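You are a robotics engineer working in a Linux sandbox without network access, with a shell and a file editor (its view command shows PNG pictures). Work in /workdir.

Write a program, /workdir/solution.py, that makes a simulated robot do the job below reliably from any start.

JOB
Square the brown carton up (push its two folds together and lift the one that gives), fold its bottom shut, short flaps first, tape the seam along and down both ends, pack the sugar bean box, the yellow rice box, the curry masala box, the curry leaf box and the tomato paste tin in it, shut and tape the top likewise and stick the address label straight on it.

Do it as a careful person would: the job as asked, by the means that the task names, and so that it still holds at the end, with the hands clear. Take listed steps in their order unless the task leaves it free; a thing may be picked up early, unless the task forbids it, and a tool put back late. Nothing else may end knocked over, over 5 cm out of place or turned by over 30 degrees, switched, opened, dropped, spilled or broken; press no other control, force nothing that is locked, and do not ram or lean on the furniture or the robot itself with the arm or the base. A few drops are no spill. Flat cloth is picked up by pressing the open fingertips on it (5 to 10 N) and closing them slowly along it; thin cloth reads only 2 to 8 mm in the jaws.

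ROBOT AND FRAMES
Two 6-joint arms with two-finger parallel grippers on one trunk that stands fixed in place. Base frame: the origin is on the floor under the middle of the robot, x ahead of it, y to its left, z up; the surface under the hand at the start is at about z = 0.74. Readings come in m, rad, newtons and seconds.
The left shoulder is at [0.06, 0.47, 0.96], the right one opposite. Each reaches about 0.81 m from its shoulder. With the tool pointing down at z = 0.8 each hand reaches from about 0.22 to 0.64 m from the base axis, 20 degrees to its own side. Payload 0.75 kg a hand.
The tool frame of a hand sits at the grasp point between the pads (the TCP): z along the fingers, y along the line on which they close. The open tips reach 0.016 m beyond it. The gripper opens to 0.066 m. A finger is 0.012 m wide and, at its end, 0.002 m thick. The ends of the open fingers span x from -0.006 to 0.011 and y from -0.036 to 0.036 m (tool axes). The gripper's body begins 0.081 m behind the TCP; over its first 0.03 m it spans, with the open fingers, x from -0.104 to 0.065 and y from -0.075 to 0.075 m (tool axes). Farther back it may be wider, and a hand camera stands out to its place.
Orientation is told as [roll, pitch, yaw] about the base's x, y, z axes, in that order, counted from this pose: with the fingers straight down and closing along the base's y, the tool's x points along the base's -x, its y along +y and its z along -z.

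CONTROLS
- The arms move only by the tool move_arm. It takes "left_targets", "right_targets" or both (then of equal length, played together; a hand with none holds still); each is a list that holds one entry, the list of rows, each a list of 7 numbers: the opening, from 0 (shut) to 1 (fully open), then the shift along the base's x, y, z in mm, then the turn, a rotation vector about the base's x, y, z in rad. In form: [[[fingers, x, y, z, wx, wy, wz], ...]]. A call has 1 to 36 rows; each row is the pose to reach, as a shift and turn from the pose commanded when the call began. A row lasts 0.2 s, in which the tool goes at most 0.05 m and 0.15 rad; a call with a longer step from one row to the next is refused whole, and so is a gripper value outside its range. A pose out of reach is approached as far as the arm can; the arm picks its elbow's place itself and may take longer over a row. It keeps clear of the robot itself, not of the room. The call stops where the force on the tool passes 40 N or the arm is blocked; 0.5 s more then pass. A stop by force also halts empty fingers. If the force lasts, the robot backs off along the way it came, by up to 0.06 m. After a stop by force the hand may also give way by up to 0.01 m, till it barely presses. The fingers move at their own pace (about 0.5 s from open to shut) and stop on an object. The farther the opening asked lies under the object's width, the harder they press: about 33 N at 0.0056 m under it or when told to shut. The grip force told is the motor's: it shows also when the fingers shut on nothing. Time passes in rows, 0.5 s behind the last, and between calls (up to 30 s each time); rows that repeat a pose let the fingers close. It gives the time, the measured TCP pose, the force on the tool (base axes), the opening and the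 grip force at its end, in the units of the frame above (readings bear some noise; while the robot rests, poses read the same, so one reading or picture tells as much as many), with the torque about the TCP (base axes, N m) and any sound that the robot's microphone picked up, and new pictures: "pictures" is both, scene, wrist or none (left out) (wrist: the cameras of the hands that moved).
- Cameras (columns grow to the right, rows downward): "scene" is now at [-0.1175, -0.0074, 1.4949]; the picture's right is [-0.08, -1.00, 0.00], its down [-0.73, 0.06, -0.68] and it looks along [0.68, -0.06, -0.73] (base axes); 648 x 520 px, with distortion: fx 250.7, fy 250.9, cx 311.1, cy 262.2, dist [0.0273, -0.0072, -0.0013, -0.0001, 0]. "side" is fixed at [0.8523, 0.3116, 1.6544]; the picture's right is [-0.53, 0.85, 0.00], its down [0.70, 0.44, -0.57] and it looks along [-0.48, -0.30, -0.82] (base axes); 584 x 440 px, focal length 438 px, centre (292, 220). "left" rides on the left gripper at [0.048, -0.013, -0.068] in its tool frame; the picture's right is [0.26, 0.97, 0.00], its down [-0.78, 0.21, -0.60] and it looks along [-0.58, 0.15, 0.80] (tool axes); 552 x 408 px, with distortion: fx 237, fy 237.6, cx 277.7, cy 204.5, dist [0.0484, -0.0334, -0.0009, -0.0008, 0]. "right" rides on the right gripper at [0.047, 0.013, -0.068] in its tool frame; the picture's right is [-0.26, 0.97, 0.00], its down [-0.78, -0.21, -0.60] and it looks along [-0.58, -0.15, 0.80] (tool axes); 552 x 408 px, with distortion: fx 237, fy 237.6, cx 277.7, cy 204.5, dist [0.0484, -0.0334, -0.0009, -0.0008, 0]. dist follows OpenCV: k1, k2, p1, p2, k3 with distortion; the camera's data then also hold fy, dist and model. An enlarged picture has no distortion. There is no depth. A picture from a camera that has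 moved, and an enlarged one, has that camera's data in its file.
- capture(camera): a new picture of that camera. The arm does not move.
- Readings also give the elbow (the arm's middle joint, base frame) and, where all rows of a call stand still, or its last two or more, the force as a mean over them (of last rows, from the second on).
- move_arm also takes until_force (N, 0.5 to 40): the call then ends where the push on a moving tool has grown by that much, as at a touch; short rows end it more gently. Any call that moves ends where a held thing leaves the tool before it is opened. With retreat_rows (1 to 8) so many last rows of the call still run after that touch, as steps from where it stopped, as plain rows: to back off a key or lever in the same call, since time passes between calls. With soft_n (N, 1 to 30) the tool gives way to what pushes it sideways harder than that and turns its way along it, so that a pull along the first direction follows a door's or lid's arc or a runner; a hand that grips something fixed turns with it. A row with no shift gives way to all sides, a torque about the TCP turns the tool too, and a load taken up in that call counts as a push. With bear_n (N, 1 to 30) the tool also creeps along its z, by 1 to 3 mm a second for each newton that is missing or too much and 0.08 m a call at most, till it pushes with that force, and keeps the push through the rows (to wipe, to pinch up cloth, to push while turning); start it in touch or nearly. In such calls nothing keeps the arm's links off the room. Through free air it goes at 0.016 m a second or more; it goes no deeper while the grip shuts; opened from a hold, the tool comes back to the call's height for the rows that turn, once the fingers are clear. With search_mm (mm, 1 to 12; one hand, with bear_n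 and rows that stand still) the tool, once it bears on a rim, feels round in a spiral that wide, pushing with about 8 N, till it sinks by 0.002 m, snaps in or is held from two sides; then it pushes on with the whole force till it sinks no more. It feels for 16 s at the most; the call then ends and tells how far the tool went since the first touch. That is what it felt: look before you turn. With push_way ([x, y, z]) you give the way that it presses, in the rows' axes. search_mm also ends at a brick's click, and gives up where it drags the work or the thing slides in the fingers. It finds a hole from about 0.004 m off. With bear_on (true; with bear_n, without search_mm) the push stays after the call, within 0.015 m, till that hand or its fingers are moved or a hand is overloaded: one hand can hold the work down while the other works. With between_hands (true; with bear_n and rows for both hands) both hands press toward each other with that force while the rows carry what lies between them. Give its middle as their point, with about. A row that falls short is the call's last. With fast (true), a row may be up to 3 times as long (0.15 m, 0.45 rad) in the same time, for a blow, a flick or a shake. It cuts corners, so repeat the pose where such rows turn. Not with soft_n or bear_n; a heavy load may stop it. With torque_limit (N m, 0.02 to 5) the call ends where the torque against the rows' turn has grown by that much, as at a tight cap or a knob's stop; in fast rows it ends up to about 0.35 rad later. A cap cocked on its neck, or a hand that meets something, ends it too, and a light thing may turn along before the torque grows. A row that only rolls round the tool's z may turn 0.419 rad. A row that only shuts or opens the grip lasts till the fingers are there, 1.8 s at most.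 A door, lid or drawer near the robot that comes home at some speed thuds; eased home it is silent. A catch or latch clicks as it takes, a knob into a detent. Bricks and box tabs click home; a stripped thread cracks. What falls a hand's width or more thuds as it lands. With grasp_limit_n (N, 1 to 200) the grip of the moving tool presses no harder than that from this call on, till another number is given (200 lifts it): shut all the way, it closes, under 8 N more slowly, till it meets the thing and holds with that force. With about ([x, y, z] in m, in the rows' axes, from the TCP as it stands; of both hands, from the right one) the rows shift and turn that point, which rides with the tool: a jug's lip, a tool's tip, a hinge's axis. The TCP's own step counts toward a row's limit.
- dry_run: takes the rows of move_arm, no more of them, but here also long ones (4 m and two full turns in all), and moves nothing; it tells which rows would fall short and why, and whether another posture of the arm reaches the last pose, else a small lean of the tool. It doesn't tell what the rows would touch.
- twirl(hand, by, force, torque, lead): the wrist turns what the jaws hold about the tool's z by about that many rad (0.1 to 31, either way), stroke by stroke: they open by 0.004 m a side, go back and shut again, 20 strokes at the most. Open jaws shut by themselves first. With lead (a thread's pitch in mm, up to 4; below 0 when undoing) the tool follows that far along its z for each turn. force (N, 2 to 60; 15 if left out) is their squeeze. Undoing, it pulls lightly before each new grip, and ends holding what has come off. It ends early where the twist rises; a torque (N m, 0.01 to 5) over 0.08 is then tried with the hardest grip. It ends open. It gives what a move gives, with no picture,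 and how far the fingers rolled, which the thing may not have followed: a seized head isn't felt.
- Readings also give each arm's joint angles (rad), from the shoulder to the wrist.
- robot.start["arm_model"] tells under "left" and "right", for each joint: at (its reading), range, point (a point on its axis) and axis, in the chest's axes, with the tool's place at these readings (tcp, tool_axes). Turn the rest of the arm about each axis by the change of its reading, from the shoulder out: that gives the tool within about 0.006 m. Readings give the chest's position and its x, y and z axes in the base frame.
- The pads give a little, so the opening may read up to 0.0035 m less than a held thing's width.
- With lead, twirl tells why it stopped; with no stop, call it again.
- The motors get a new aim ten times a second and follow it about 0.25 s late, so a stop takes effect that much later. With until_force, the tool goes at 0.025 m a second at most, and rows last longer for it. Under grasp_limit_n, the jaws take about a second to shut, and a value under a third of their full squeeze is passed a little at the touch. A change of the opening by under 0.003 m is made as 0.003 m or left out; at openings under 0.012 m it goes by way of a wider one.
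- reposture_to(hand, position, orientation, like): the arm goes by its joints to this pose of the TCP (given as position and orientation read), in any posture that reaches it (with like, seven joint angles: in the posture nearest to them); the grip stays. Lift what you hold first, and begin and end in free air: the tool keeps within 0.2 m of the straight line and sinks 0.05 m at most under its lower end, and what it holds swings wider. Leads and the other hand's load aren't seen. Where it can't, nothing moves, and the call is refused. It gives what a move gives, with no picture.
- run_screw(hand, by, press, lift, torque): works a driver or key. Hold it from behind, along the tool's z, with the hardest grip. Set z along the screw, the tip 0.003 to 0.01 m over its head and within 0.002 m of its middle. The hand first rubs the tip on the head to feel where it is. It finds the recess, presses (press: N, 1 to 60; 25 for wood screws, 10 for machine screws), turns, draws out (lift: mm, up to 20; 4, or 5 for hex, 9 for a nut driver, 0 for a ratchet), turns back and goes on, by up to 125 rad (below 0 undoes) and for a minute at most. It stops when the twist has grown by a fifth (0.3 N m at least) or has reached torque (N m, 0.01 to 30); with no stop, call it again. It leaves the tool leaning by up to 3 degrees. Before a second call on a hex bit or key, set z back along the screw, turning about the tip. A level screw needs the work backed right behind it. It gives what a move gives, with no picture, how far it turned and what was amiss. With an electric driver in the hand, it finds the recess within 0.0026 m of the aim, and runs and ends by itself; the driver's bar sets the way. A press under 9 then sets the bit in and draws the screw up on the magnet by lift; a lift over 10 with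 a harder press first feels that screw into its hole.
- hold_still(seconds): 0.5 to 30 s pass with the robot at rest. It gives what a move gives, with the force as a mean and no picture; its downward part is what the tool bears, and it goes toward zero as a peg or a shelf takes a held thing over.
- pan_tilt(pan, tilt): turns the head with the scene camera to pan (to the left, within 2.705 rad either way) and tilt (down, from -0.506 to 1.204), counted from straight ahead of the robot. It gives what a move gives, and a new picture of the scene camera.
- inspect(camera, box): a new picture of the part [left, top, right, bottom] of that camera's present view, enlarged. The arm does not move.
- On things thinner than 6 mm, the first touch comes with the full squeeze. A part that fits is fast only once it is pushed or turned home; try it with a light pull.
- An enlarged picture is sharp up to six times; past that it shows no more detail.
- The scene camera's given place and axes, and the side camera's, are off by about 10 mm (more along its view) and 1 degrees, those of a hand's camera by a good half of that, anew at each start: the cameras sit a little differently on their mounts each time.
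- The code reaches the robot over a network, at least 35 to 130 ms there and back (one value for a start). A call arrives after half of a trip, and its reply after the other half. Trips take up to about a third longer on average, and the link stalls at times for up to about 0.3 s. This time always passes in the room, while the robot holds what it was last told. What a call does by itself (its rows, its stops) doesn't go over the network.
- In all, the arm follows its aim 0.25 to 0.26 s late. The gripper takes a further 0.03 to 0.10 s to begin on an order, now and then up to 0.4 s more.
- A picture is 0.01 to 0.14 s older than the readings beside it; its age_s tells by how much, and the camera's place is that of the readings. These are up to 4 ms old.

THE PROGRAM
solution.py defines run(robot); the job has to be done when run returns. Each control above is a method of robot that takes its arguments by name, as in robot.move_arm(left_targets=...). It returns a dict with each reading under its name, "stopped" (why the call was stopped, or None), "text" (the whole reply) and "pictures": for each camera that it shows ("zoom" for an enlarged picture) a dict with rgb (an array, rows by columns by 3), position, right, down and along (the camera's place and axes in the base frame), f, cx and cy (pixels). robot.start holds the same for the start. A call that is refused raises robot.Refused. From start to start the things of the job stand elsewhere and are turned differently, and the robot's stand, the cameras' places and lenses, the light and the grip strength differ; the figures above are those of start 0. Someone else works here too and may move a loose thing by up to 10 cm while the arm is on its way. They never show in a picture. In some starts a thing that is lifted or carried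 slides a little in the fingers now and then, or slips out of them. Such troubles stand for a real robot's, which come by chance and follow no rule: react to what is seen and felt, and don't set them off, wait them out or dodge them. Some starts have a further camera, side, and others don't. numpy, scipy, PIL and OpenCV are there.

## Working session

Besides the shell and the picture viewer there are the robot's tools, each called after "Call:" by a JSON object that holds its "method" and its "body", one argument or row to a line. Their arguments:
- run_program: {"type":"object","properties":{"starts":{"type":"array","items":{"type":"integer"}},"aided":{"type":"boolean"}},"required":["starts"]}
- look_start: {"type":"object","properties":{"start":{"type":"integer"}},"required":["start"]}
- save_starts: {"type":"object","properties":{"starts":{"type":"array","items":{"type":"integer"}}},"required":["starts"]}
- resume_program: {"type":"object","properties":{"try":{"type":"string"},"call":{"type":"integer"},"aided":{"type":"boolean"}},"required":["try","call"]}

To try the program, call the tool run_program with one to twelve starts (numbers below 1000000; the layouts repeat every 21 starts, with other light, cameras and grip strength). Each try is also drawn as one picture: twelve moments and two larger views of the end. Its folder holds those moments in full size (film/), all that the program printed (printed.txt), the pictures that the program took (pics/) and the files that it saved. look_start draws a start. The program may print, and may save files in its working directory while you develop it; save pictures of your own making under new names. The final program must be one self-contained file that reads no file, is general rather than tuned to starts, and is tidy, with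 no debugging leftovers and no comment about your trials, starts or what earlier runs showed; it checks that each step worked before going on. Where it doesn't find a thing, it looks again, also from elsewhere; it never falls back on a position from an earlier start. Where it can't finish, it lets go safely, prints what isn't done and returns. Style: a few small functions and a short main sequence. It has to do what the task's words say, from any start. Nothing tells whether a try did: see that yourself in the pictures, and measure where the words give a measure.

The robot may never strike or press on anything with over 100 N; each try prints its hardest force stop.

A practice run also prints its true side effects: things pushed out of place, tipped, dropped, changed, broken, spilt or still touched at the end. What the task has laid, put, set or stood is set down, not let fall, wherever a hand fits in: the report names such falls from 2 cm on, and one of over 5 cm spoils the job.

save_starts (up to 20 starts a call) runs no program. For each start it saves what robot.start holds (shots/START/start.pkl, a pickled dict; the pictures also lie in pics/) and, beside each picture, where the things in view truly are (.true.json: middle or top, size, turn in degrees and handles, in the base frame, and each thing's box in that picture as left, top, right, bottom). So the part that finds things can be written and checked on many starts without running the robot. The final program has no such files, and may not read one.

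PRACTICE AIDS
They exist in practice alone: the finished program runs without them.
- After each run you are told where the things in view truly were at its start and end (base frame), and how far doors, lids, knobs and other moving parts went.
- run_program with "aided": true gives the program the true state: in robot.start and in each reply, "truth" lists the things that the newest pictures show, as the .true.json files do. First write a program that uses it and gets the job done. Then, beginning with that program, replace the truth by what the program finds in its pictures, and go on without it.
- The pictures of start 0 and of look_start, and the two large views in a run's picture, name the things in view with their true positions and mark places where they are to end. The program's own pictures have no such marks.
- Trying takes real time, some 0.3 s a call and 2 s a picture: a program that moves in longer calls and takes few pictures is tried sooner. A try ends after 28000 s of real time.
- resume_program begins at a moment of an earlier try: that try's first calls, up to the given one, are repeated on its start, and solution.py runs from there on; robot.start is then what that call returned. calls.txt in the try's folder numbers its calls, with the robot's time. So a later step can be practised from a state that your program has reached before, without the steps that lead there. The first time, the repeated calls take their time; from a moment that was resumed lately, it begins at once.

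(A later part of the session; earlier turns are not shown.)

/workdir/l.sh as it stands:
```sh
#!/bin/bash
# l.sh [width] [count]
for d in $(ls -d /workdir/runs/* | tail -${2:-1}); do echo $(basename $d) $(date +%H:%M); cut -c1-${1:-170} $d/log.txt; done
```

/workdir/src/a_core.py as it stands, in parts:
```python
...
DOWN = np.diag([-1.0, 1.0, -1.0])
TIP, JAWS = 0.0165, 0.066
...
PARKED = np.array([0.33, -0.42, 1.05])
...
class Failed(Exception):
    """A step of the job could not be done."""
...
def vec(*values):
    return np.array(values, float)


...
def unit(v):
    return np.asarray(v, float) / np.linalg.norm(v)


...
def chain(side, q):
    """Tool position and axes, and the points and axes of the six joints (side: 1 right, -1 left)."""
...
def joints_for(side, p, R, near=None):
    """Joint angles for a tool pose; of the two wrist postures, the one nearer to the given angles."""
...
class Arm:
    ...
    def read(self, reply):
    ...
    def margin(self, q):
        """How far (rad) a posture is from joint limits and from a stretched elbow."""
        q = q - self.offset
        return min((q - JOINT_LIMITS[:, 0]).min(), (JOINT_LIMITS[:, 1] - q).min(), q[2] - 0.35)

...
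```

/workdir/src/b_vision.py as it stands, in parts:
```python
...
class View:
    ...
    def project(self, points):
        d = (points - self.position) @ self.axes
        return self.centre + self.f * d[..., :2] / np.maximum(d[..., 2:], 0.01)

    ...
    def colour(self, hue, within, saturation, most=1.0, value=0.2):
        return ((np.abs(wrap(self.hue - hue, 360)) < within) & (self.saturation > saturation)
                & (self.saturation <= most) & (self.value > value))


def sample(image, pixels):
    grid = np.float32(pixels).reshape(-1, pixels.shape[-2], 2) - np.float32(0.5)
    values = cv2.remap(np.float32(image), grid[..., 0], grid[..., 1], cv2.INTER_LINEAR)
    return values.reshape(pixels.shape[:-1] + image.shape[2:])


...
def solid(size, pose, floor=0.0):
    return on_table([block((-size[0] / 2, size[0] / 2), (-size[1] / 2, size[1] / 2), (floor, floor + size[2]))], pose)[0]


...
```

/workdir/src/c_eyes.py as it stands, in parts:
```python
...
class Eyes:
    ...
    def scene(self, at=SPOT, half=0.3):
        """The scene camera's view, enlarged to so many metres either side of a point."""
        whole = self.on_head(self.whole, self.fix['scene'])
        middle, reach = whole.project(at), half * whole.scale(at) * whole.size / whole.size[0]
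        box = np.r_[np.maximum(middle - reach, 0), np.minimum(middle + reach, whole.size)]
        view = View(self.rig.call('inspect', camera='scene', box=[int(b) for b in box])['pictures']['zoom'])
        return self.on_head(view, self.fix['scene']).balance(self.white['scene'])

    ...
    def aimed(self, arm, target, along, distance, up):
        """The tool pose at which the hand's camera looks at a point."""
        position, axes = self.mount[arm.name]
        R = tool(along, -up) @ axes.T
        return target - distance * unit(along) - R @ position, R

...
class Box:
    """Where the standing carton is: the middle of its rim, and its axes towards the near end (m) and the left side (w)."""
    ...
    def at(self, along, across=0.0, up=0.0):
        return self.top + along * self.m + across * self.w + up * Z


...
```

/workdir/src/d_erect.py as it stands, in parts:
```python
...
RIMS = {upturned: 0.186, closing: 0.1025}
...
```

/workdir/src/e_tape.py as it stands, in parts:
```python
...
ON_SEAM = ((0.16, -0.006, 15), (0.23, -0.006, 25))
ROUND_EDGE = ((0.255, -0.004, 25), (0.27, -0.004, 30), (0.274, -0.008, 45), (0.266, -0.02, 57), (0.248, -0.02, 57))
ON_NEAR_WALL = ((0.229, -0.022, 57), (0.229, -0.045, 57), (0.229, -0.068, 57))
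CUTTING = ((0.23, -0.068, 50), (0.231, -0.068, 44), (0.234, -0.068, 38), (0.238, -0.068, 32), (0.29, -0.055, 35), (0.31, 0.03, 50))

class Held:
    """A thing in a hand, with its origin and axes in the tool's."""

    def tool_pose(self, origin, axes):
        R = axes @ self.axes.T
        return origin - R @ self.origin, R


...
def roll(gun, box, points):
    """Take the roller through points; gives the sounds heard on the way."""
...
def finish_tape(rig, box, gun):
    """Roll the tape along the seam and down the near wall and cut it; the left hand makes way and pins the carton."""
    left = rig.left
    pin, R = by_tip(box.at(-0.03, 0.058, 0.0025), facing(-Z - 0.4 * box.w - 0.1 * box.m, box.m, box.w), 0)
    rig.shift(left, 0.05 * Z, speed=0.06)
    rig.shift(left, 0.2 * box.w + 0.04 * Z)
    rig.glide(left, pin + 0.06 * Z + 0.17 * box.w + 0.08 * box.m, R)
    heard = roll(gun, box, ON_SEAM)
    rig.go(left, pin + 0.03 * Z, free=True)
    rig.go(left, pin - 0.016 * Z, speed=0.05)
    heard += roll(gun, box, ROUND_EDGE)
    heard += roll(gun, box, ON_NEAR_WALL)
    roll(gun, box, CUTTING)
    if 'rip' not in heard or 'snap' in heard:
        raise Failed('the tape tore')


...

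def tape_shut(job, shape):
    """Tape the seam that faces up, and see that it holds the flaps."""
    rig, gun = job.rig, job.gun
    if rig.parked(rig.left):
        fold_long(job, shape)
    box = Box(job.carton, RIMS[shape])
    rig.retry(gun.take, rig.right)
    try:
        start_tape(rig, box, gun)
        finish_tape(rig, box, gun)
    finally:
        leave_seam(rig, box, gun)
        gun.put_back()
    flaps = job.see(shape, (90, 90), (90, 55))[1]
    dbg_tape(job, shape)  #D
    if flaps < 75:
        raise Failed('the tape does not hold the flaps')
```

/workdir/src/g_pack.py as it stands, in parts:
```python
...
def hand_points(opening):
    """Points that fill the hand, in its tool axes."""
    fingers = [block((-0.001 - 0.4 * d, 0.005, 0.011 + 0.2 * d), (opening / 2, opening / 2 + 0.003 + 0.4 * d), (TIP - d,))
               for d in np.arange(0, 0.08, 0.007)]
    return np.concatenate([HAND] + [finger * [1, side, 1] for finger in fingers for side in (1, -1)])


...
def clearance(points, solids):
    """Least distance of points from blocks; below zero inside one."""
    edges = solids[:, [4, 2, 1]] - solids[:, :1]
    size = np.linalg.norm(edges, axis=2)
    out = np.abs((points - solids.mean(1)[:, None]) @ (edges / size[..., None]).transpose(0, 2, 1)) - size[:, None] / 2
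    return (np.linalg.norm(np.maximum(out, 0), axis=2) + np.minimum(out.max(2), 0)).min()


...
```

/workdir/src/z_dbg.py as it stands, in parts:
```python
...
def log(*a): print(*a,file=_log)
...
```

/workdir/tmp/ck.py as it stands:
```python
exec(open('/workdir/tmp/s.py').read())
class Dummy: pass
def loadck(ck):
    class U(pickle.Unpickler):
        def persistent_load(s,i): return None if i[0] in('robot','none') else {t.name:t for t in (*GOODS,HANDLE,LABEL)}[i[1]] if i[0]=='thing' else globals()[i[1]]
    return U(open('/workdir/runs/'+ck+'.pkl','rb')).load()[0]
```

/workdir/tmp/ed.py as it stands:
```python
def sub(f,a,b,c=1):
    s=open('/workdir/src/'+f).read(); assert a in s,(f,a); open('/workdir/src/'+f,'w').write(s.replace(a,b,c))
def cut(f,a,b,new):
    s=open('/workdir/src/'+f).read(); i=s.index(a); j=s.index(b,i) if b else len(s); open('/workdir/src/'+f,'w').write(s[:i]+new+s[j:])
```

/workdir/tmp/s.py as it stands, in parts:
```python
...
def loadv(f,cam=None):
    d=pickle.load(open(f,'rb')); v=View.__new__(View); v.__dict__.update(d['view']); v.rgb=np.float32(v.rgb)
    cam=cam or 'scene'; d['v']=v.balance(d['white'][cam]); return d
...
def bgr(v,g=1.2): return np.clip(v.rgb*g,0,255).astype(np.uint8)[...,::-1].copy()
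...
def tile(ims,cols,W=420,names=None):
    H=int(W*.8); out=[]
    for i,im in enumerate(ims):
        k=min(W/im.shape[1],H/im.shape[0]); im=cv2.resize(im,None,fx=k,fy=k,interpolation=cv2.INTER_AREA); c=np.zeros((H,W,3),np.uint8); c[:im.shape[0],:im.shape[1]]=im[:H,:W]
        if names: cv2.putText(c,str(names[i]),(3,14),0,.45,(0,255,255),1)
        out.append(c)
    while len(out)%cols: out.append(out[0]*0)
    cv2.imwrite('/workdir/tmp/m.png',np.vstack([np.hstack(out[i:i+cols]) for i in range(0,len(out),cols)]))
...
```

View /workdir/tmp/m.png

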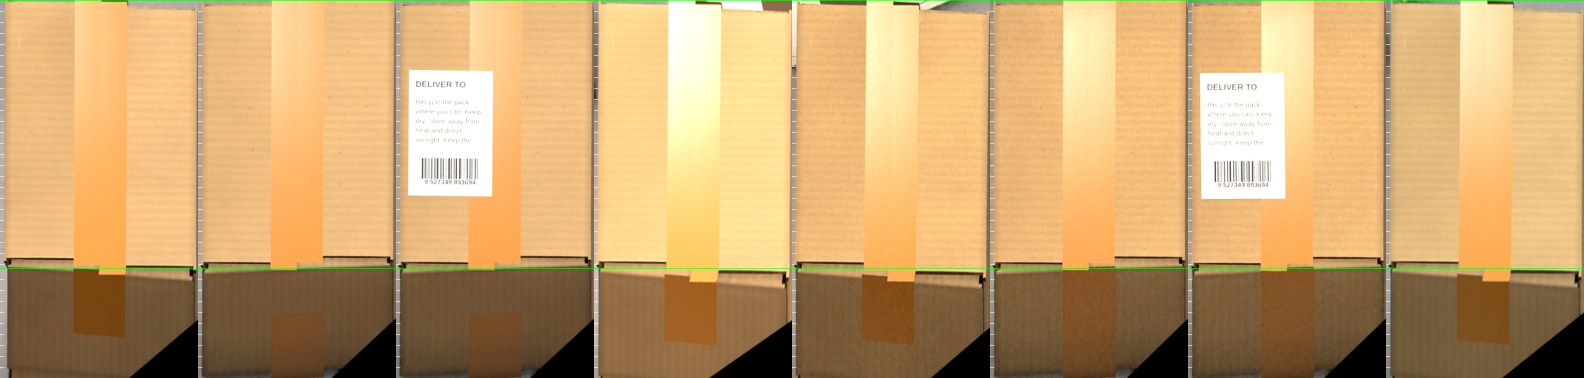

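```bash
cd /workdir && cat > tmp/a.py <<'E'
exec(open('/workdir/tmp/s.py').read())
for f in sorted(glob.glob('/workdir/runs/070_start[1256]/v*_tape.pkl')):
    d=loadv(f); v=d['v']; box=Box(d['x'],d['rim'])
    def contrast(pts):
        s=[np.median(sample(v.saturation,v.project(vec(*[p+a*box.w for p in pts for a in aa])))) for aa in ((-.012,0,.012),(-.06,-.05,.05,.06))]
        return round(float(s[0]-s[1]),2)
    print(f[-26:],[contrast([box.at(.122,0,-dd)]) for dd in (.01,.02,.03,.04,.05,.06)],[contrast([box.at(a,0,.0025)]) for a in (-.1,-.05,0,.05,.1)])
E
python3 tmp/a.py
```

```text
s/070_start1/v211_tape.pkl [0.39, 0.38, 0.37, 0.37, 0.36, 0.03] [0.08, 0.08, 0.14, 0.2, 0.24]
s/070_start1/v488_tape.pkl [0.0, -0.0, -0.0, 0.15, 0.17, 0.15] [0.03, 0.04, 0.1, 0.17, 0.22]
s/070_start1/v523_tape.pkl [0.0, 0.0, 0.01, 0.14, 0.17, 0.15] [0.02, 0.23, 0.29, 0.37, 0.22]
s/070_start2/v214_tape.pkl [0.3, 0.29, 0.28, 0.27, 0.26, 0.25] [-0.14, -0.11, -0.02, 0.1, 0.2]
s/070_start5/v213_tape.pkl [0.36, 0.34, 0.31, 0.28, 0.28, 0.26] [-0.06, -0.07, -0.0, 0.08, 0.17]
s/070_start5/v531_tape.pkl [0.21, 0.17, 0.18, 0.19, 0.17, 0.16] [-0.09, -0.08, -0.01, 0.08, 0.18]
s/070_start5/v566_tape.pkl [0.2, 0.18, 0.17, 0.17, 0.17, 0.16] [-0.09, 0.13, 0.2, 0.3, 0.18]
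s/070_start6/v211_tape.pkl [0.37, 0.33, 0.31, 0.31, 0.29, 0.29] [-0.05, -0.03, 0.05, 0.14, 0.22]
```

```bash
cd /workdir && python3 - <<'E'
exec(open('/workdir/tmp/ed.py').read())
sub('e_tape.py','''    heard += roll(gun, box, ROUND_EDGE)
    heard += roll(gun, box, ON_NEAR_WALL)
    roll(gun, box, CUTTING)
    if 'rip' not in heard or 'snap' in heard:
        raise Failed('the tape tore')
''','''    heard += roll(gun, box, ROUND_EDGE)
    roll(gun, box, ON_NEAR_WALL + CUTTING)
    if 'rip' not in heard or 'snap' in heard:
        raise Failed('the tape tore')
''')
sub('e_tape.py','''def tape_shut(job, shape):
    """Tape the seam that faces up, and see that it holds the flaps."""''','''def tape_shows(eyes, box):
    """Whether the near end of the seam and the wall below it have the tape's stronger colour."""
    view = eyes.scene(box.top, 0.2)

    def saturation(along, up, *across):
        return np.median(sample(view.saturation, view.project(vec(*[box.at(along, side * a, up) for a in across for side in (1, -1)]))))

    log('tape', [round(float(saturation(*at, 0.004, 0.012) - saturation(*at, 0.05, 0.06)), 2) for at in ((0.105, 0.0025), (0.122, -0.015), (0.122, -0.03), (0.122, -0.045))])  #D
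    return all(saturation(*at, 0.004, 0.012) > saturation(*at, 0.05, 0.06) + 0.07
               for at in ((0.105, 0.0025), (0.122, -0.015), (0.122, -0.03)))


def tape_shut(job, shape):
    """Tape the seam that faces up, and see that it holds the flaps."""''')
sub('e_tape.py','''    if flaps < 75:
        raise Failed('the tape does not hold the flaps')''','''    if flaps < 75 or not tape_shows(job.eyes, Box(job.carton, RIMS[shape])):
        raise Failed('the tape does not hold the flaps')''')
E
cat b.sh; sed -i 's/ck=${1:-None}; \[ $ck != None \] \&\& ck="'"'"'$ck'"'"'"/ck=${1:-None}; [[ $ck != None \&\& $ck != {* ]] \&\& ck="'"'"'$ck'"'"'"/' b.sh; cat b.sh; grep -h "checkpoint.*shutting the top" runs/070_start[126]/log.txt; for n in 1:429 2:411 6:397; do sed -n "${n#*:}p" runs/070_start${n%:*}/calls.txt; done; ./b.sh 070_start1/ck429 9 0
```

```text
#!/bin/bash
# b.sh [ck|None] [until] [snap]   dev build
cd /workdir; ck=${1:-None}; [ $ck != None ] && ck="'$ck'"
(cat src/[a-z]_*.py; printf "SNAP=${3:-1}\ndef run(robot): go(robot,$ck,${2:-99})\n") > solution.py && python3 -m py_compile solution.py
#!/bin/bash
# b.sh [ck|None] [until] [snap]   dev build
cd /workdir; ck=${1:-None}; [[ $ck != None && $ck != {* ]] && ck="'$ck'"
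(cat src/[a-z]_*.py; printf "SNAP=${3:-1}\ndef run(robot): go(robot,$ck,${2:-99})\n") > solution.py && python3 -m py_compile solution.py
checkpoint 429 shutting the top 735 cpu 18
checkpoint 411 shutting the top 718 cpu 17
checkpoint 397 shutting the top 670 cpu 16
429 735.2 s reposture_to
411 718.2 s reposture_to
397 670.3 s reposture_to
```

Call:
{"method": "resume_program", "body": {
  "try": "070_start1",
  "call": 429,
  "aided": true
}}

```text
start 1: the program ran to its end; ended at 847 s after 59 calls; force stops 0; side effects: none; picture: runs/071_start1/film.png
truly, at the start (base frame, m): brown carton middle [0.426, 0.125, 0.742], turned -90.0 degrees; sugar bean box middle [0.341, 0.315, 0.761], turned 0.0 degrees; brown carton inside top [0.381, 0.125, 0.828], turned -90.0 degrees; yellow rice box middle [0.427, 0.456, 0.761], turned -118.0 degrees; curry masala box middle [0.52, 0.301, 0.755], turned -105.0 degrees; curry leaf box middle [0.601, 0.196, 0.754], turned -74.0 degrees; tomato paste tin middle [0.321, -0.235, 0.759], turned -90.0 degrees; address label middle [0.641, 0.35, 0.815], turned -90.0 degrees; brown carton back bottom flap middle [0.332, -0.045, 0.752], turned to 0.0 degrees (shut 90.0, open 0.0); brown carton right bottom flap middle [0.336, -0.08, 0.745], turned to -0.0 degrees (shut 90.0, open 0.0); brown carton left bottom flap middle [0.336, 0.16, 0.749], turned to 0.0 degrees (shut 90.0, open 0.0); brown carton left wall middle [0.426, 0.16, 0.749], turned to 2.0 degrees (shut 90.0, open 0.0); brown carton back wall middle [0.426, -0.045, 0.752], turned to 178.0 degrees (shut 90.0, open 0.0); brown carton right wall middle [0.426, -0.08, 0.745], turned to 2.0 degrees (shut 90.0, open 0.0); brown carton front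 bottom flap middle [0.332, 0.125, 0.742], turned to 0.0 degrees (shut 90.0, open 0.0); brown carton left top flap middle [0.516, 0.16, 0.749], turned to 0.0 degrees (shut 90.0, open 0.0)
truly, at the end (base frame, m): brown carton middle [0.36, -0.11, 0.792], turned 159.0 degrees; sugar bean box middle [0.319, -0.009, 0.768], turned 74.0 degrees; brown carton inside top [0.391, -0.029, 0.748], turned 159.0 degrees; yellow rice box middle [0.393, -0.028, 0.764], turned -111.0 degrees; curry masala box middle [0.323, -0.008, 0.804], turned 71.0 degrees; curry leaf box middle [0.397, -0.003, 0.799], turned 69.0 degrees; tomato paste tin middle [0.371, -0.072, 0.813], turned 69.0 degrees; address label middle [0.641, 0.35, 0.815], turned -90.0 degrees; red tape gun middle [0.475, -0.28, 0.769], turned 9.0 degrees; brown carton front top flap middle [0.376, -0.07, 0.843], turned to 90.2 degrees (shut 90.0, open 0.0); brown carton left top flap middle [0.461, -0.058, 0.836], turned to 94.3 degrees (shut 90.0, open 0.0); label feeder middle [0.667, 0.35, 0.777], turned -90.0 degrees
truly, parts that move: brown carton back bottom flap turns from 90 (shut) to 0 (open) degrees: 0 at the start, -1.5 to 90.3 on the way, 90 at the end; brown carton right bottom flap turns from 90 (shut) to 0 (open) degrees: -0 at the start, -0 to 152.2 on the way, 89.7 at the end; brown carton left bottom flap turns from 90 (shut) to 0 (open) degrees: 0 at the start, -3.4 to 139 on the way, 89.7 at the end; brown carton left wall turns from 90 (shut) to 0 (open) degrees: 2 at the start, 2 to 93.2 on the way, 87.9 at the end; brown carton back wall turns from 90 (shut) to 0 (open) degrees: 178 at the start, 45 to 178 on the way, 92.1 at the end; brown carton right wall turns from 90 (shut) to 0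 (open) degrees: 2 at the start, 2 to 135 on the way, 87.9 at the end; brown carton front bottom flap turns from 90 (shut) to 0 (open) degrees: 0 at the start, -1.4 to 90.2 on the way, 90 at the end; brown carton left top flap turns from 90 (shut) to 0 (open) degrees: 0 at the start, 0 to 156 on the way, 94.3 at the end
```

```bash
cd /workdir && ./l.sh 150
```

```text
071_start1 07:07
gun at hand [ 0.383  -0.3106  0.1262] [ 0.3828 -0.3101  0.1217] 1.0
[435] gun [[0.471, -0.281, 0.769], 8.0, 0]
[437] pinch r p[ 0.424 -0.305  0.762] dp[ 2  1 -1] dR[ 0.1 -0.3  0.3] f[-4 -2  4] w0.0218 q[ 0.6  0.5  2.4 -2.5  0.6 -0.2]
gun [2.7 0.7 0.9] [-0.1 -1.7  0. ] 0.38
gun [ 1.1 -0.2 -1.5] [0.1 0.9 0. ] 0.8
  444 (-0.016, -0.048, 3) [-0.  1. -3.] [-7.  9. -3.] 
  445 (0.012, -0.048, 3) [-17.  -3.  -1.] [-11.   9.  -3.] r
  446 (0.012, -0.012, 3) [-16.  -3.  -1.] [-5.  2. -8.] 
  447 (0.012, -0.001, 5) [-12.  -1.   2.] [-10.   9.  -2.] 
  448 (0.014, 0.002, 8) [-11.  -1.   3.] [-8.  9. -1.] 
  449 (0.03, -0.006, 10) [-4.  6. 13.] [-6.  8.  3.] r
  450 (0.08, -0.006, 10) [-4.  6. 13.] [-3.  8.  3.] rr
  454 (0.16, -0.006, 15) [-3.  7. 12.] [-1.  8.  2.] rr
  455 (0.23, -0.006, 25) [-6.  7. 11.] [-3. -6.  0.] rr
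  458 (0.255, -0.004, 25) [2. 5. 2.] [-1. -5. -5.] r
  459 (0.27, -0.004, 30) [ 1.  3. -0.] [-3. -8. -6.] 
  460 (0.274, -0.008, 45) [ 2.  2. -1.] [-5. -7. -4.] 
  461 (0.266, -0.02, 57) [ 2.  2. -2.] [-5. -6. -3.] 
  462 (0.248, -0.02, 57) [ 9.  1. -5.] [ 8.  7. -7.] 
  463 (0.229, -0.022, 57) [17.  2. -6.] [10.  7. -7.] r
[464]  text: ['heard: rip, snap, rip']
  464 (0.229, -0.045, 57) [15.  2. -5.] [ 6.  0. -1.] rr
  465 (0.229, -0.068, 57) [15.  3. -6.] [ 7. -0. -1.] r
  466 (0.23, -0.068, 50) [14.  5.  0.] [10.  6. -5.] r
  467 (0.231, -0.068, 44) [19.  6.  2.] [11.  7. -3.] 
  468 (0.234, -0.068, 38) [22.  7.  4.] [12.  6. -2.] 
  469 (0.238, -0.068, 32) [23.  9.  7.] [10.  6. -1.] 
  470 (0.29, -0.055, 35) [ 2.  2. -0.] [-3. -5. -5.] 
[471]  text: ['heard: snap']
  471 (0.31, 0.03, 50) [ 2. -0. -2.] [-5. -8. -5.] 
[481] gun [[0.475, -0.279, 0.769], 9.0, 0]
[481] down r p[ 0.422 -0.307  0.761] dp[1 0 2] dR[ 0.1 -0.5 -0.1] f[ 3  1 -5] w0.0218 q[ 0.6  0.5  2.4 -2.7  0.7 -0.1]
see closing [ 0.3842 -0.0288] [158.8  87.8  88. ] 0.94 
[486]  ftf=90 ltf=94 ([0.36, -0.11, 0.792], 159.0, 90)
tape [0.24, 0.25, 0.21, 0.16]
checkpoint 488 taping the top 846 cpu 2
DONE
```

```bash
cd /workdir && cat > tmp/a.py <<'E'
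exec(open('/workdir/tmp/s.py').read())
f=sorted(glob.glob('/workdir/runs/071_start1/v*_tape.pkl'))[-1]
d=loadv(f); v=d['v']; im=bgr(v,2.2); box=Box(d['x'],d['rim']); c=v.project(box.at(.122,0,-.04)).astype(int)
a=cv2.resize(im[max(c[1]-110,0):c[1]+90,max(c[0]-130,0):c[0]+130],None,fx=3,fy=3,interpolation=cv2.INTER_CUBIC)
b=cv2.imread(sorted(glob.glob('/workdir/runs/071_start1/tape*.png'))[-1])[-400:]; b=np.clip(b*1.6,0,255).astype(np.uint8)
tile([a,b],2,640)
E
python3 tmp/a.py
```

```text
(no output)
```

View /workdir/tmp/m.png

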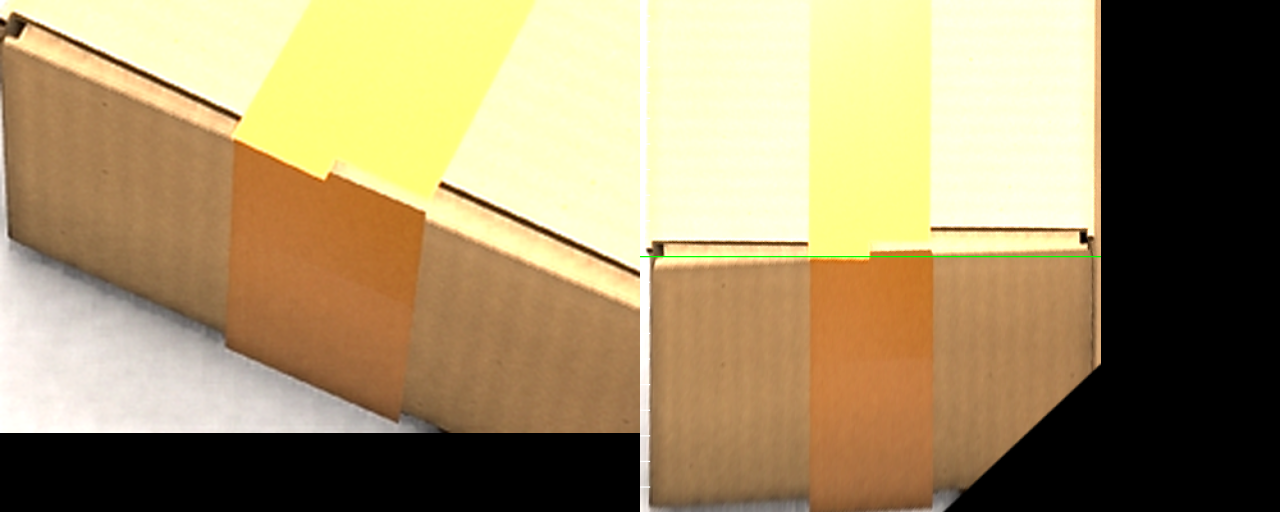

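```bash
cd /workdir && python3 - <<'E'
exec(open('/workdir/tmp/ed.py').read())
cut('e_tape.py','ROUND_EDGE =','class Held','''ROUND_EDGE = ((0.255, -0.004, 25), (0.27, -0.004, 30), (0.274, -0.008, 45), (0.266, -0.016, 64), (0.248, -0.016, 64))
ON_NEAR_WALL = ((0.231, -0.018, 64), (0.231, -0.026, 64), (0.231, -0.033, 64), (0.231, -0.04, 64), (0.231, -0.048, 62), (0.231, -0.062, 58))
CUTTING = ((0.231, -0.062, 50), (0.231, -0.062, 44), (0.234, -0.062, 38), (0.238, -0.062, 32), (0.29, -0.055, 35), (0.31, 0.03, 50))


''')
E
./b.sh 070_start1/ck429 9 0
```

```text
(no output)
```

Call:
{"method": "resume_program", "body": {
  "try": "070_start1",
  "call": 429
}}

```text
start 1: the program ran to its end; ended at 850 s after 62 calls; force stops 0; side effects: none; picture: runs/072_start1/film.png
truly, at the start (base frame, m): brown carton middle [0.426, 0.125, 0.742], turned -90.0 degrees; sugar bean box middle [0.341, 0.315, 0.761], turned 0.0 degrees; brown carton inside top [0.381, 0.125, 0.828], turned -90.0 degrees; yellow rice box middle [0.427, 0.456, 0.761], turned -118.0 degrees; curry masala box middle [0.52, 0.301, 0.755], turned -105.0 degrees; curry leaf box middle [0.601, 0.196, 0.754], turned -74.0 degrees; tomato paste tin middle [0.321, -0.235, 0.759], turned -90.0 degrees; address label middle [0.641, 0.35, 0.815], turned -90.0 degrees; brown carton back bottom flap middle [0.332, -0.045, 0.752], turned to 0.0 degrees (shut 90.0, open 0.0); brown carton right bottom flap middle [0.336, -0.08, 0.745], turned to -0.0 degrees (shut 90.0, open 0.0); brown carton left bottom flap middle [0.336, 0.16, 0.749], turned to 0.0 degrees (shut 90.0, open 0.0); brown carton left wall middle [0.426, 0.16, 0.749], turned to 2.0 degrees (shut 90.0, open 0.0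); brown carton back wall middle [0.426, -0.045, 0.752], turned to 178.0 degrees (shut 90.0, open 0.0); brown carton right wall middle [0.426, -0.08, 0.745], turned to 2.0 degrees (shut 90.0, open 0.0); brown carton front bottom flap middle [0.332, 0.125, 0.742], turned to 0.0 degrees (shut 90.0, open 0.0); brown carton left top flap middle [0.516, 0.16, 0.749], turned to 0.0 degrees (shut 90.0, open 0.0)
truly, at the end (base frame, m): brown carton middle [0.36, -0.11, 0.792], turned 159.0 degrees; curry leaf box middle [0.397, -0.003, 0.799], turned 69.0 degrees; address label middle [0.641, 0.35, 0.815], turned -90.0 degrees; red tape gun middle [0.47, -0.281, 0.769], turned 7.0 degrees; brown carton front top flap middle [0.375, -0.07, 0.843], turned to 90.2 degrees (shut 90.0, open 0.0); brown carton left top flap middle [0.461, -0.058, 0.836], turned to 94.3 degrees (shut 90.0, open 0.0); label feeder middle [0.667, 0.35, 0.777], turned -90.0 degrees
truly, parts that move: brown carton back bottom flap turns from 90 (shut) to 0 (open) degrees: 0 at the start, 0 to 0 on the way, 0 at the end; brown carton right bottom flap turns from 90 (shut) to 0 (open) degrees: -0 at the start, -0 to 89.7 on the way, 89.7 at the end; brown carton left bottom flap turns from 90 (shut) to 0 (open) degrees: 0 at the start, 0 to 89.7 on the way, 89.7 at the end; brown carton left wall turns from 90 (shut) to 0 (open) degrees: 2 at the start, 2 to 87.9 on the way, 87.9 at the end; brown carton back wall turns from 90 (shut) to 0 (open) degrees: 178 at the start, 92.1 to 178 on the way, 92.1 at the end; brown carton right wall turns from 90 (shut) to 0 (open) degrees: 2 at the start, 2 to 87.9 on the way, 87.9 at the end; brown carton front bottom flap turns from 90 (shut) to 0 (open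) degrees: 0 at the start, 0 to 0 on the way, 0 at the end; brown carton left top flap turns from 90 (shut) to 0 (open) degrees: 0 at the start, 0 to 94.3 on the way, 94.3 at the end
```

```bash
cd /workdir && ./l.sh 150 | tail -32
```

```text
  445 (0.012, -0.048, 3) [-16.  -4.  -1.] [-11.   9.  -3.] r
  446 (0.012, -0.012, 3) [-16.  -3.  -0.] [-5.  1. -8.] 
  447 (0.012, -0.001, 5) [-11.  -1.   2.] [-10.  10.  -2.] 
  448 (0.014, 0.002, 8) [-10.  -1.   3.] [-8.  8. -1.] 
  449 (0.03, -0.006, 10) [-4.  6. 13.] [-6.  7.  3.] r
  450 (0.08, -0.006, 10) [-5.  5. 12.] [-3.  8.  2.] rr
  454 (0.16, -0.006, 15) [-3.  7. 12.] [-2.  7.  0.] rr
  455 (0.23, -0.006, 25) [-6.  7. 11.] [-3. -7.  0.] rr
  458 (0.255, -0.004, 25) [2. 5. 1.] [-1. -5. -5.] r
  459 (0.27, -0.004, 30) [ 1.  2. -0.] [-3. -6. -5.] 
  460 (0.274, -0.008, 45) [ 2.  1. -1.] [-5. -7. -4.] 
  461 (0.266, -0.016, 64) [ 3.  2. -3.] [-6. -6. -3.] 
  462 (0.248, -0.016, 64) [ 8.  1. -5.] [ 8.  7. -7.] 
  463 (0.231, -0.018, 64) [17.  3. -7.] [11.  6. -7.] r
  464 (0.231, -0.026, 64) [17.  2. -6.] [ 7. -1. -1.] 
  465 (0.231, -0.033, 64) [17.  2. -7.] [ 5. -2. -1.] r
[466]  text: ['heard: snap, rip']
  466 (0.231, -0.04, 64) [16.  3. -6.] [ 6. -0. -1.] r
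  467 (0.231, -0.048, 62) [16.  3. -5.] [11.  6. -7.] 
  468 (0.231, -0.062, 58) [15.  4. -4.] [10.  6. -7.] r
  469 (0.231, -0.062, 50) [15.  3. -6.] [ 9.  7. -8.] 
  470 (0.231, -0.062, 44) [18.  5.  0.] [10.  5. -3.] 
  471 (0.234, -0.062, 38) [19.  6.  3.] [ 8.  4. -2.] 
  472 (0.238, -0.062, 32) [20.  7.  5.] [ 9.  7. -2.] 
  473 (0.29, -0.055, 35) [ 1.  3. -0.] [-3. -6. -3.] 
[474]  text: ['heard: snap']
  474 (0.31, 0.03, 50) [ 2.  2. -3.] [-5. -6. -4.] 
[484] down r p[ 0.421 -0.307  0.761] dp[1 0 2] dR[ 0.3 -0.   0. ] f[ 2  1 -7] w0.0221 q[ 0.6  0.5  2.4 -2.7  0.7 -0.1]
see closing [ 0.3838 -0.0286] [158.8  90.4  87.7] 0.94 
tape [0.24, 0.26, 0.24, 0.17]
checkpoint 491 taping the top 849 cpu 2
DONE
```

```bash
cd /workdir && ls runs/072_start1/film | tr '\n' ' '; for n in 2 5 6; do echo == $n; sed -n '/shutting the top/,$p' runs/070_start$n/log.txt | grep -E "snap|\(0.231, -0.0(22|45|68), 50\)|\(0.012, -0.0(48|12)" | cut -c1-90; done; echo bottom; for n in 1 2 5 6; do sed -n '1,/taping the bottom/p' runs/070_start$n/log.txt | grep -E "snap|\(0.231, -0.0(22|45|68), 50\)|\(0.012, -0.0(48|12)" | cut -c1-90; done
```

```text
00_736s.png 01_736s.png 02_775s.png 03_775s.png 04_775s.png 05_775s.png 06_818s.png 07_818s.png 08_818s.png 09_818s.png 10_850s.png 11_850s.png == 2
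  429 (0.012, -0.048, 3) [-20.  -2.   5.] [-12.   9.  -2.] r
  430 (0.012, -0.012, 3) [-19.  -2.   8.] [-5.  1. -7.] r
  447 (0.231, -0.022, 50) [14.  2. -3.] [ 9.  8. -4.] r
  448 (0.231, -0.045, 50) [12.  1. -5.] [ 5.  0. -2.] r
[449]  text: ['heard: snap, rip']
  449 (0.231, -0.068, 50) [12.  2. -5.] [ 5.  1. -1.] r
[450]  text: ['heard: snap']
  504 (0.012, -0.048, 3) [-21.  -6.   4.] [-12.   8.  -3.] r
  505 (0.012, -0.012, 3) [-19.  -8.   2.] [-6. -1. -9.] r
  522 (0.231, -0.022, 50) [13.  2. -1.] [ 9.  7. -5.] r
  523 (0.231, -0.045, 50) [11.  1. -4.] [ 6. -0. -1.] r
[524]  text: ['heard: snap, rip']
  524 (0.231, -0.068, 50) [11.  0. -3.] [ 6.  0. -0.] r
[525]  text: ['heard: snap']
  577 (0.012, -0.048, 3) [-22.  -3.   4.] [-11.   9.  -3.] r
  578 (0.012, -0.012, 3) [-19.  -4.   2.] [-6. -0. -8.] r
  595 (0.231, -0.022, 50) [13.  3. -2.] [ 8.  7. -5.] r
  596 (0.231, -0.045, 50) [11.  2. -6.] [ 4. -0.  0.] r
[597]  text: ['heard: snap, rip']
  597 (0.231, -0.068, 50) [11.  2. -4.] [ 6.  1. -1.] r
[602]  text: ['heard: snap']
== 5
  417 (0.012, -0.048, 3) [-21.  -3.   3.] [-12.   9.  -3.] r
  418 (0.012, -0.012, 3) [-21.  -4.   2.] [-5.  0. -8.] r
  435 (0.231, -0.022, 50) [16.  2. -4.] [ 8.  7. -4.] r
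  436 (0.231, -0.045, 50) [15.  2. -5.] [ 5.  1. -1.] r
[437]  text: ['heard: snap, rip']
  437 (0.231, -0.068, 50) [14.  2. -5.] [ 6.  0. -0.] r
[438]  text: ['heard: snap']
  491 (0.012, -0.048, 3) [-23.  -4.  -1.] [-12.   8.  -2.] r
  492 (0.012, -0.012, 3) [-23.  -5.  -2.] [-7.  1. -8.] r
  509 (0.231, -0.022, 50) [13.  1. -6.] [ 8.  8. -5.] 
  510 (0.231, -0.045, 50) [12.  2. -6.] [ 5. -1. -2.] 
  511 (0.231, -0.068, 50) [12.  2. -5.] [ 5. -0. -1.] 
[517]  text: ['heard: snap']
== 6
  414 (0.012, -0.048, 3) [-20.  -3.   2.] [-10.   9.  -3.] r
  415 (0.012, -0.012, 3) [-19.  -3.  -0.] [-6.  1. -8.] r
  432 (0.231, -0.022, 50) [15.  2. -4.] [10.  7. -5.] r
[433]  text: ['heard: rip, snap, rip']
  433 (0.231, -0.045, 50) [14.  3. -5.] [ 6. -0. -1.] rr
  434 (0.231, -0.068, 50) [14.  3. -3.] [ 6. -1.  0.] r
[439]  text: ['heard: snap']
  488 (0.012, -0.048, 3) [-21.  -3.   2.] [-10.   7.  -6.] 
  489 (0.012, -0.012, 3) [-21.  -6.   1.] [-6.  2. -9.] r
  506 (0.231, -0.022, 50) [13.  2. -2.] [ 8.  8. -5.] 
[507]  text: ['heard: rip, snap, rip']
  507 (0.231, -0.045, 50) [12.  2. -4.] [ 5.  0. -1.] rr
  508 (0.231, -0.068, 50) [12.  2. -4.] [ 5.  0. -2.] r
[513]  text: ['heard: snap']
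  561 (0.012, -0.048, 3) [-21.  -3.   3.] [-11.   9.  -2.] r
  562 (0.012, -0.012, 3) [-20.  -4.   1.] [-5.  2. -8.] r
  579 (0.231, -0.022, 50) [14.  6.  0.] [ 8.  6. -5.] 
  580 (0.231, -0.045, 50) [14.  6. -1.] [ 4.  0. -1.] 
[581]  text: ['heard: rip, snap, rip']
  581 (0.231, -0.068, 50) [14.  6. -1.] [ 5. -0. -2.] rr
[582]  text: ['heard: snap']
bottom
  170 (0.012, -0.048, 3) [-19.  -6.  -6.] [-12.   9.  -1.] r
  171 (0.012, -0.012, 3) [-19.  -6.  -1.] [ 1. -9. -8.] r
  188 (0.231, -0.022, 50) [15.  2. -9.] [ 9.  8. -4.] 
  189 (0.231, -0.045, 50) [13.  2. -7.] [ 5.  1. -1.] r
  190 (0.231, -0.068, 50) [12.  3. -4.] [6. 0. 1.] 
[195]  text: ['heard: snap']
  174 (0.012, -0.048, 3) [-16.  -6.  -1.] [-12.   7.  -2.] r
  175 (0.012, -0.012, 3) [-16.  -5.  -1.] [-1. -6. -6.] r
  192 (0.231, -0.022, 50) [13. -7. -8.] [10.  7. -3.] 
  193 (0.231, -0.045, 50) [12. -7. -9.] [ 6.  1. -0.] r
  194 (0.231, -0.068, 50) [12. -3. -1.] [ 9. -0.  2.] 
[199]  text: ['heard: snap']
  173 (0.012, -0.048, 3) [-16.  -4.  -0.] [-12.   8.  -2.] r
  174 (0.012, -0.012, 3) [-16.  -5.   1.] [  2.  -9. -10.] r
  191 (0.231, -0.022, 50) [18.  2. -6.] [11.  7. -3.] r
  192 (0.231, -0.045, 50) [18.  2. -5.] [ 5. -0.  0.] r
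  193 (0.231, -0.068, 50) [17.  3. -2.] [7. 2. 1.] 
[198]  text: ['heard: snap']
  171 (0.012, -0.048, 3) [-17.  -4.  -1.] [-11.   8.  -2.] r
  172 (0.012, -0.012, 3) [-16.  -5.  -3.] [ 2. -7. -9.] r
  189 (0.231, -0.022, 50) [15.  2. -6.] [ 8.  8. -4.] r
  190 (0.231, -0.045, 50) [14.  3. -6.] [ 5.  1. -1.] r
  191 (0.231, -0.068, 50) [13.  5. -2.] [7. 1. 2.] 
[196]  text: ['heard: snap']
```

View /workdir/runs/072_start1/film.png

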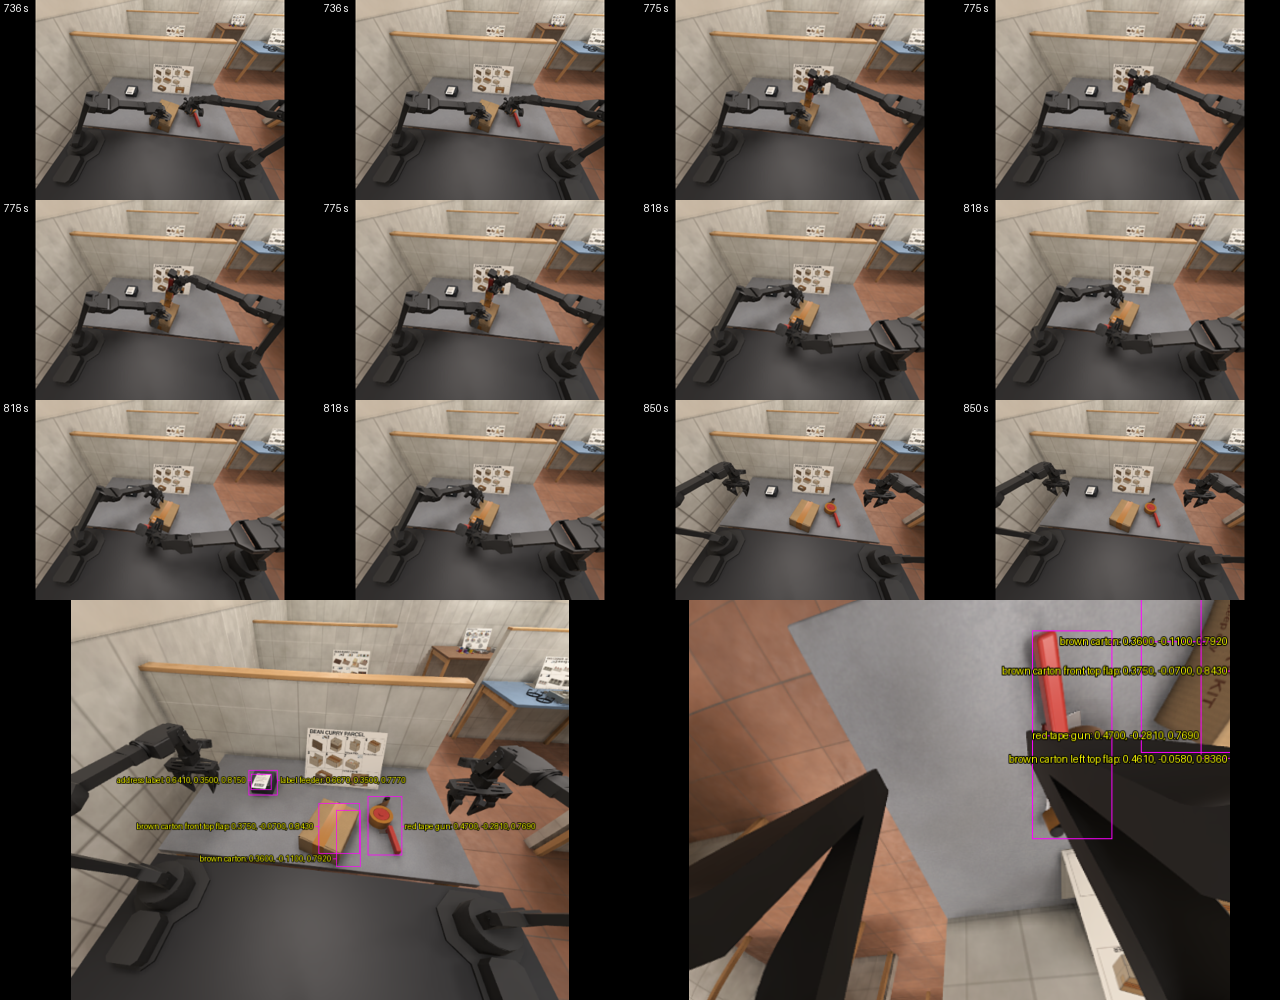

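```bash
cd /workdir && cat > tmp/a.py <<'E'
exec(open('/workdir/tmp/ck.py').read())
job=loadck('070_start1/ck429'); eyes=job.eyes; arm=job.rig.right
for pose,rim in ((vec(.357,-.048,2.77),.186),(vec(.39,-.032,2.77),.1025),(vec(.41,-.0,2.7),.1025)):
    box=Box(pose,rim); at=box.at(-.122,0,-.025); out=unit((at-vec(.06,-.47,0))*[1,1,0])
    for k in (.3,.6,.9,1.2):
      for dz in (.7,1.):
        p,R=eyes.aimed(arm,at,.6*box.m+k*box.w-dz*Z,.2,out); q=joints_for(1,p,R); 
        cl=min(clearance(pp+hand_points(JAWS)@RR.T,solid((.25,.18,rim),pose)[None]) for pp,RR in [chain(1,q*t+(1-t)*joints_for(1,PARKED,DOWN))[:2] for t in np.linspace(0,1,10)])
        print(rim,k,dz,p,R[:,2],q,round(arm.margin(q),2),round(cl,3))
E
python3 tmp/a.py
```

```text
0.186 0.3 0.7 [ 0.525 -0.151  0.985] [ 0.068  0.813 -0.578] [0.334 0.489 1.409 1.037 1.048 2.274] 0.73 0.072
0.186 0.3 1.0 [ 0.514 -0.14   0.998] [ 0.141  0.733 -0.665] [0.407 0.414 1.428 0.863 0.949 2.349] 0.71 0.075
0.186 0.6 0.7 [ 0.507 -0.174  0.975] [ 0.253  0.875 -0.414] [0.297 0.362 1.777 1.465 0.873 1.883] 0.85 0.067
0.186 0.6 1.0 [ 0.501 -0.16   0.99 ] [ 0.274  0.812 -0.515] [0.364 0.302 1.739 1.26  0.768 1.99 ] 0.91 0.071
0.186 0.9 0.7 [ 0.492 -0.187  0.965] [ 0.39   0.875 -0.286] [0.296 0.319 2.001 1.865 0.856 1.547] 0.9 0.057
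0.186 0.9 1.0 [ 0.489 -0.175  0.98 ] [ 0.384  0.839 -0.385] [0.346 0.255 1.951 1.682 0.725 1.619] 0.96 0.066
0.186 1.2 0.7 [ 0.481 -0.194  0.955] [ 0.487  0.851 -0.196] [0.315 0.316 2.139 2.157 0.912 1.328] 0.9 0.047
0.186 1.2 1.0 [ 0.48  -0.185  0.971] [ 0.468  0.837 -0.282] [0.348 0.248 2.092 2.02  0.771 1.342] 0.97 0.056
0.1025 0.3 0.7 [ 0.558 -0.135  0.902] [ 0.072  0.809 -0.583] [0.344 0.719 1.294 1.093 0.979 2.175] 0.5 0.077
0.1025 0.3 1.0 [ 0.547 -0.124  0.914] [ 0.146  0.728 -0.67 ] [0.413 0.631 1.348 0.938 0.854 2.234] 0.58 0.077
0.1025 0.6 0.7 [ 0.54  -0.158  0.892] [ 0.256  0.871 -0.419] [0.312 0.618 1.659 1.587 0.849 1.716] 0.6 0.07
0.1025 0.6 1.0 [ 0.534 -0.144  0.906] [ 0.278  0.807 -0.521] [0.374 0.544 1.651 1.42  0.717 1.786] 0.67 0.073
0.1025 0.9 0.7 [ 0.525 -0.171  0.881] [ 0.393  0.872 -0.292] [0.312 0.601 1.866 1.994 0.891 1.373] 0.61 0.057
0.1025 0.9 1.0 [ 0.522 -0.159  0.897] [ 0.388  0.835 -0.391] [0.358 0.524 1.846 1.868 0.742 1.39 ] 0.69 0.066
0.1025 1.2 0.7 [ 0.514 -0.178  0.872] [ 0.489  0.848 -0.202] [0.33  0.619 1.985 2.26  0.986 1.184] 0.6 0.047
0.1025 1.2 1.0 [ 0.513 -0.169  0.887] [ 0.472  0.833 -0.288] [0.36  0.54  1.968 2.173 0.839 1.147] 0.68 0.057
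0.1025 0.3 0.7 [ 0.57  -0.115  0.902] [ 0.112  0.822 -0.559] [0.374 0.762 1.231 1.126 0.93  2.181] 0.45 0.077
0.1025 0.3 1.0 [ 0.56  -0.102  0.914] [ 0.175  0.742 -0.648] [0.441 0.685 1.264 0.95  0.823 2.253] 0.53 0.077
0.1025 0.6 0.7 [ 0.551 -0.136  0.892] [ 0.302  0.868 -0.394] [0.357 0.65  1.615 1.673 0.791 1.667] 0.57 0.069
0.1025 0.6 1.0 [ 0.546 -0.122  0.906] [ 0.315  0.809 -0.496] [0.414 0.587 1.591 1.477 0.664 1.757] 0.63 0.072
0.1025 0.9 0.7 [ 0.535 -0.148  0.881] [ 0.44   0.858 -0.266] [0.371 0.633 1.824 2.119 0.847 1.291] 0.58 0.055
0.1025 0.9 1.0 [ 0.533 -0.136  0.897] [ 0.427  0.828 -0.364] [0.41  0.564 1.792 1.977 0.695 1.311] 0.65 0.065
0.1025 1.2 0.7 [ 0.523 -0.155  0.872] [ 0.536  0.826 -0.175] [0.399 0.652 1.939 2.399 0.957 1.095] 0.56 0.045
0.1025 1.2 1.0 [ 0.523 -0.145  0.887] [ 0.512  0.819 -0.26 ] [0.422 0.579 1.915 2.302 0.807 1.051] 0.64 0.055
```

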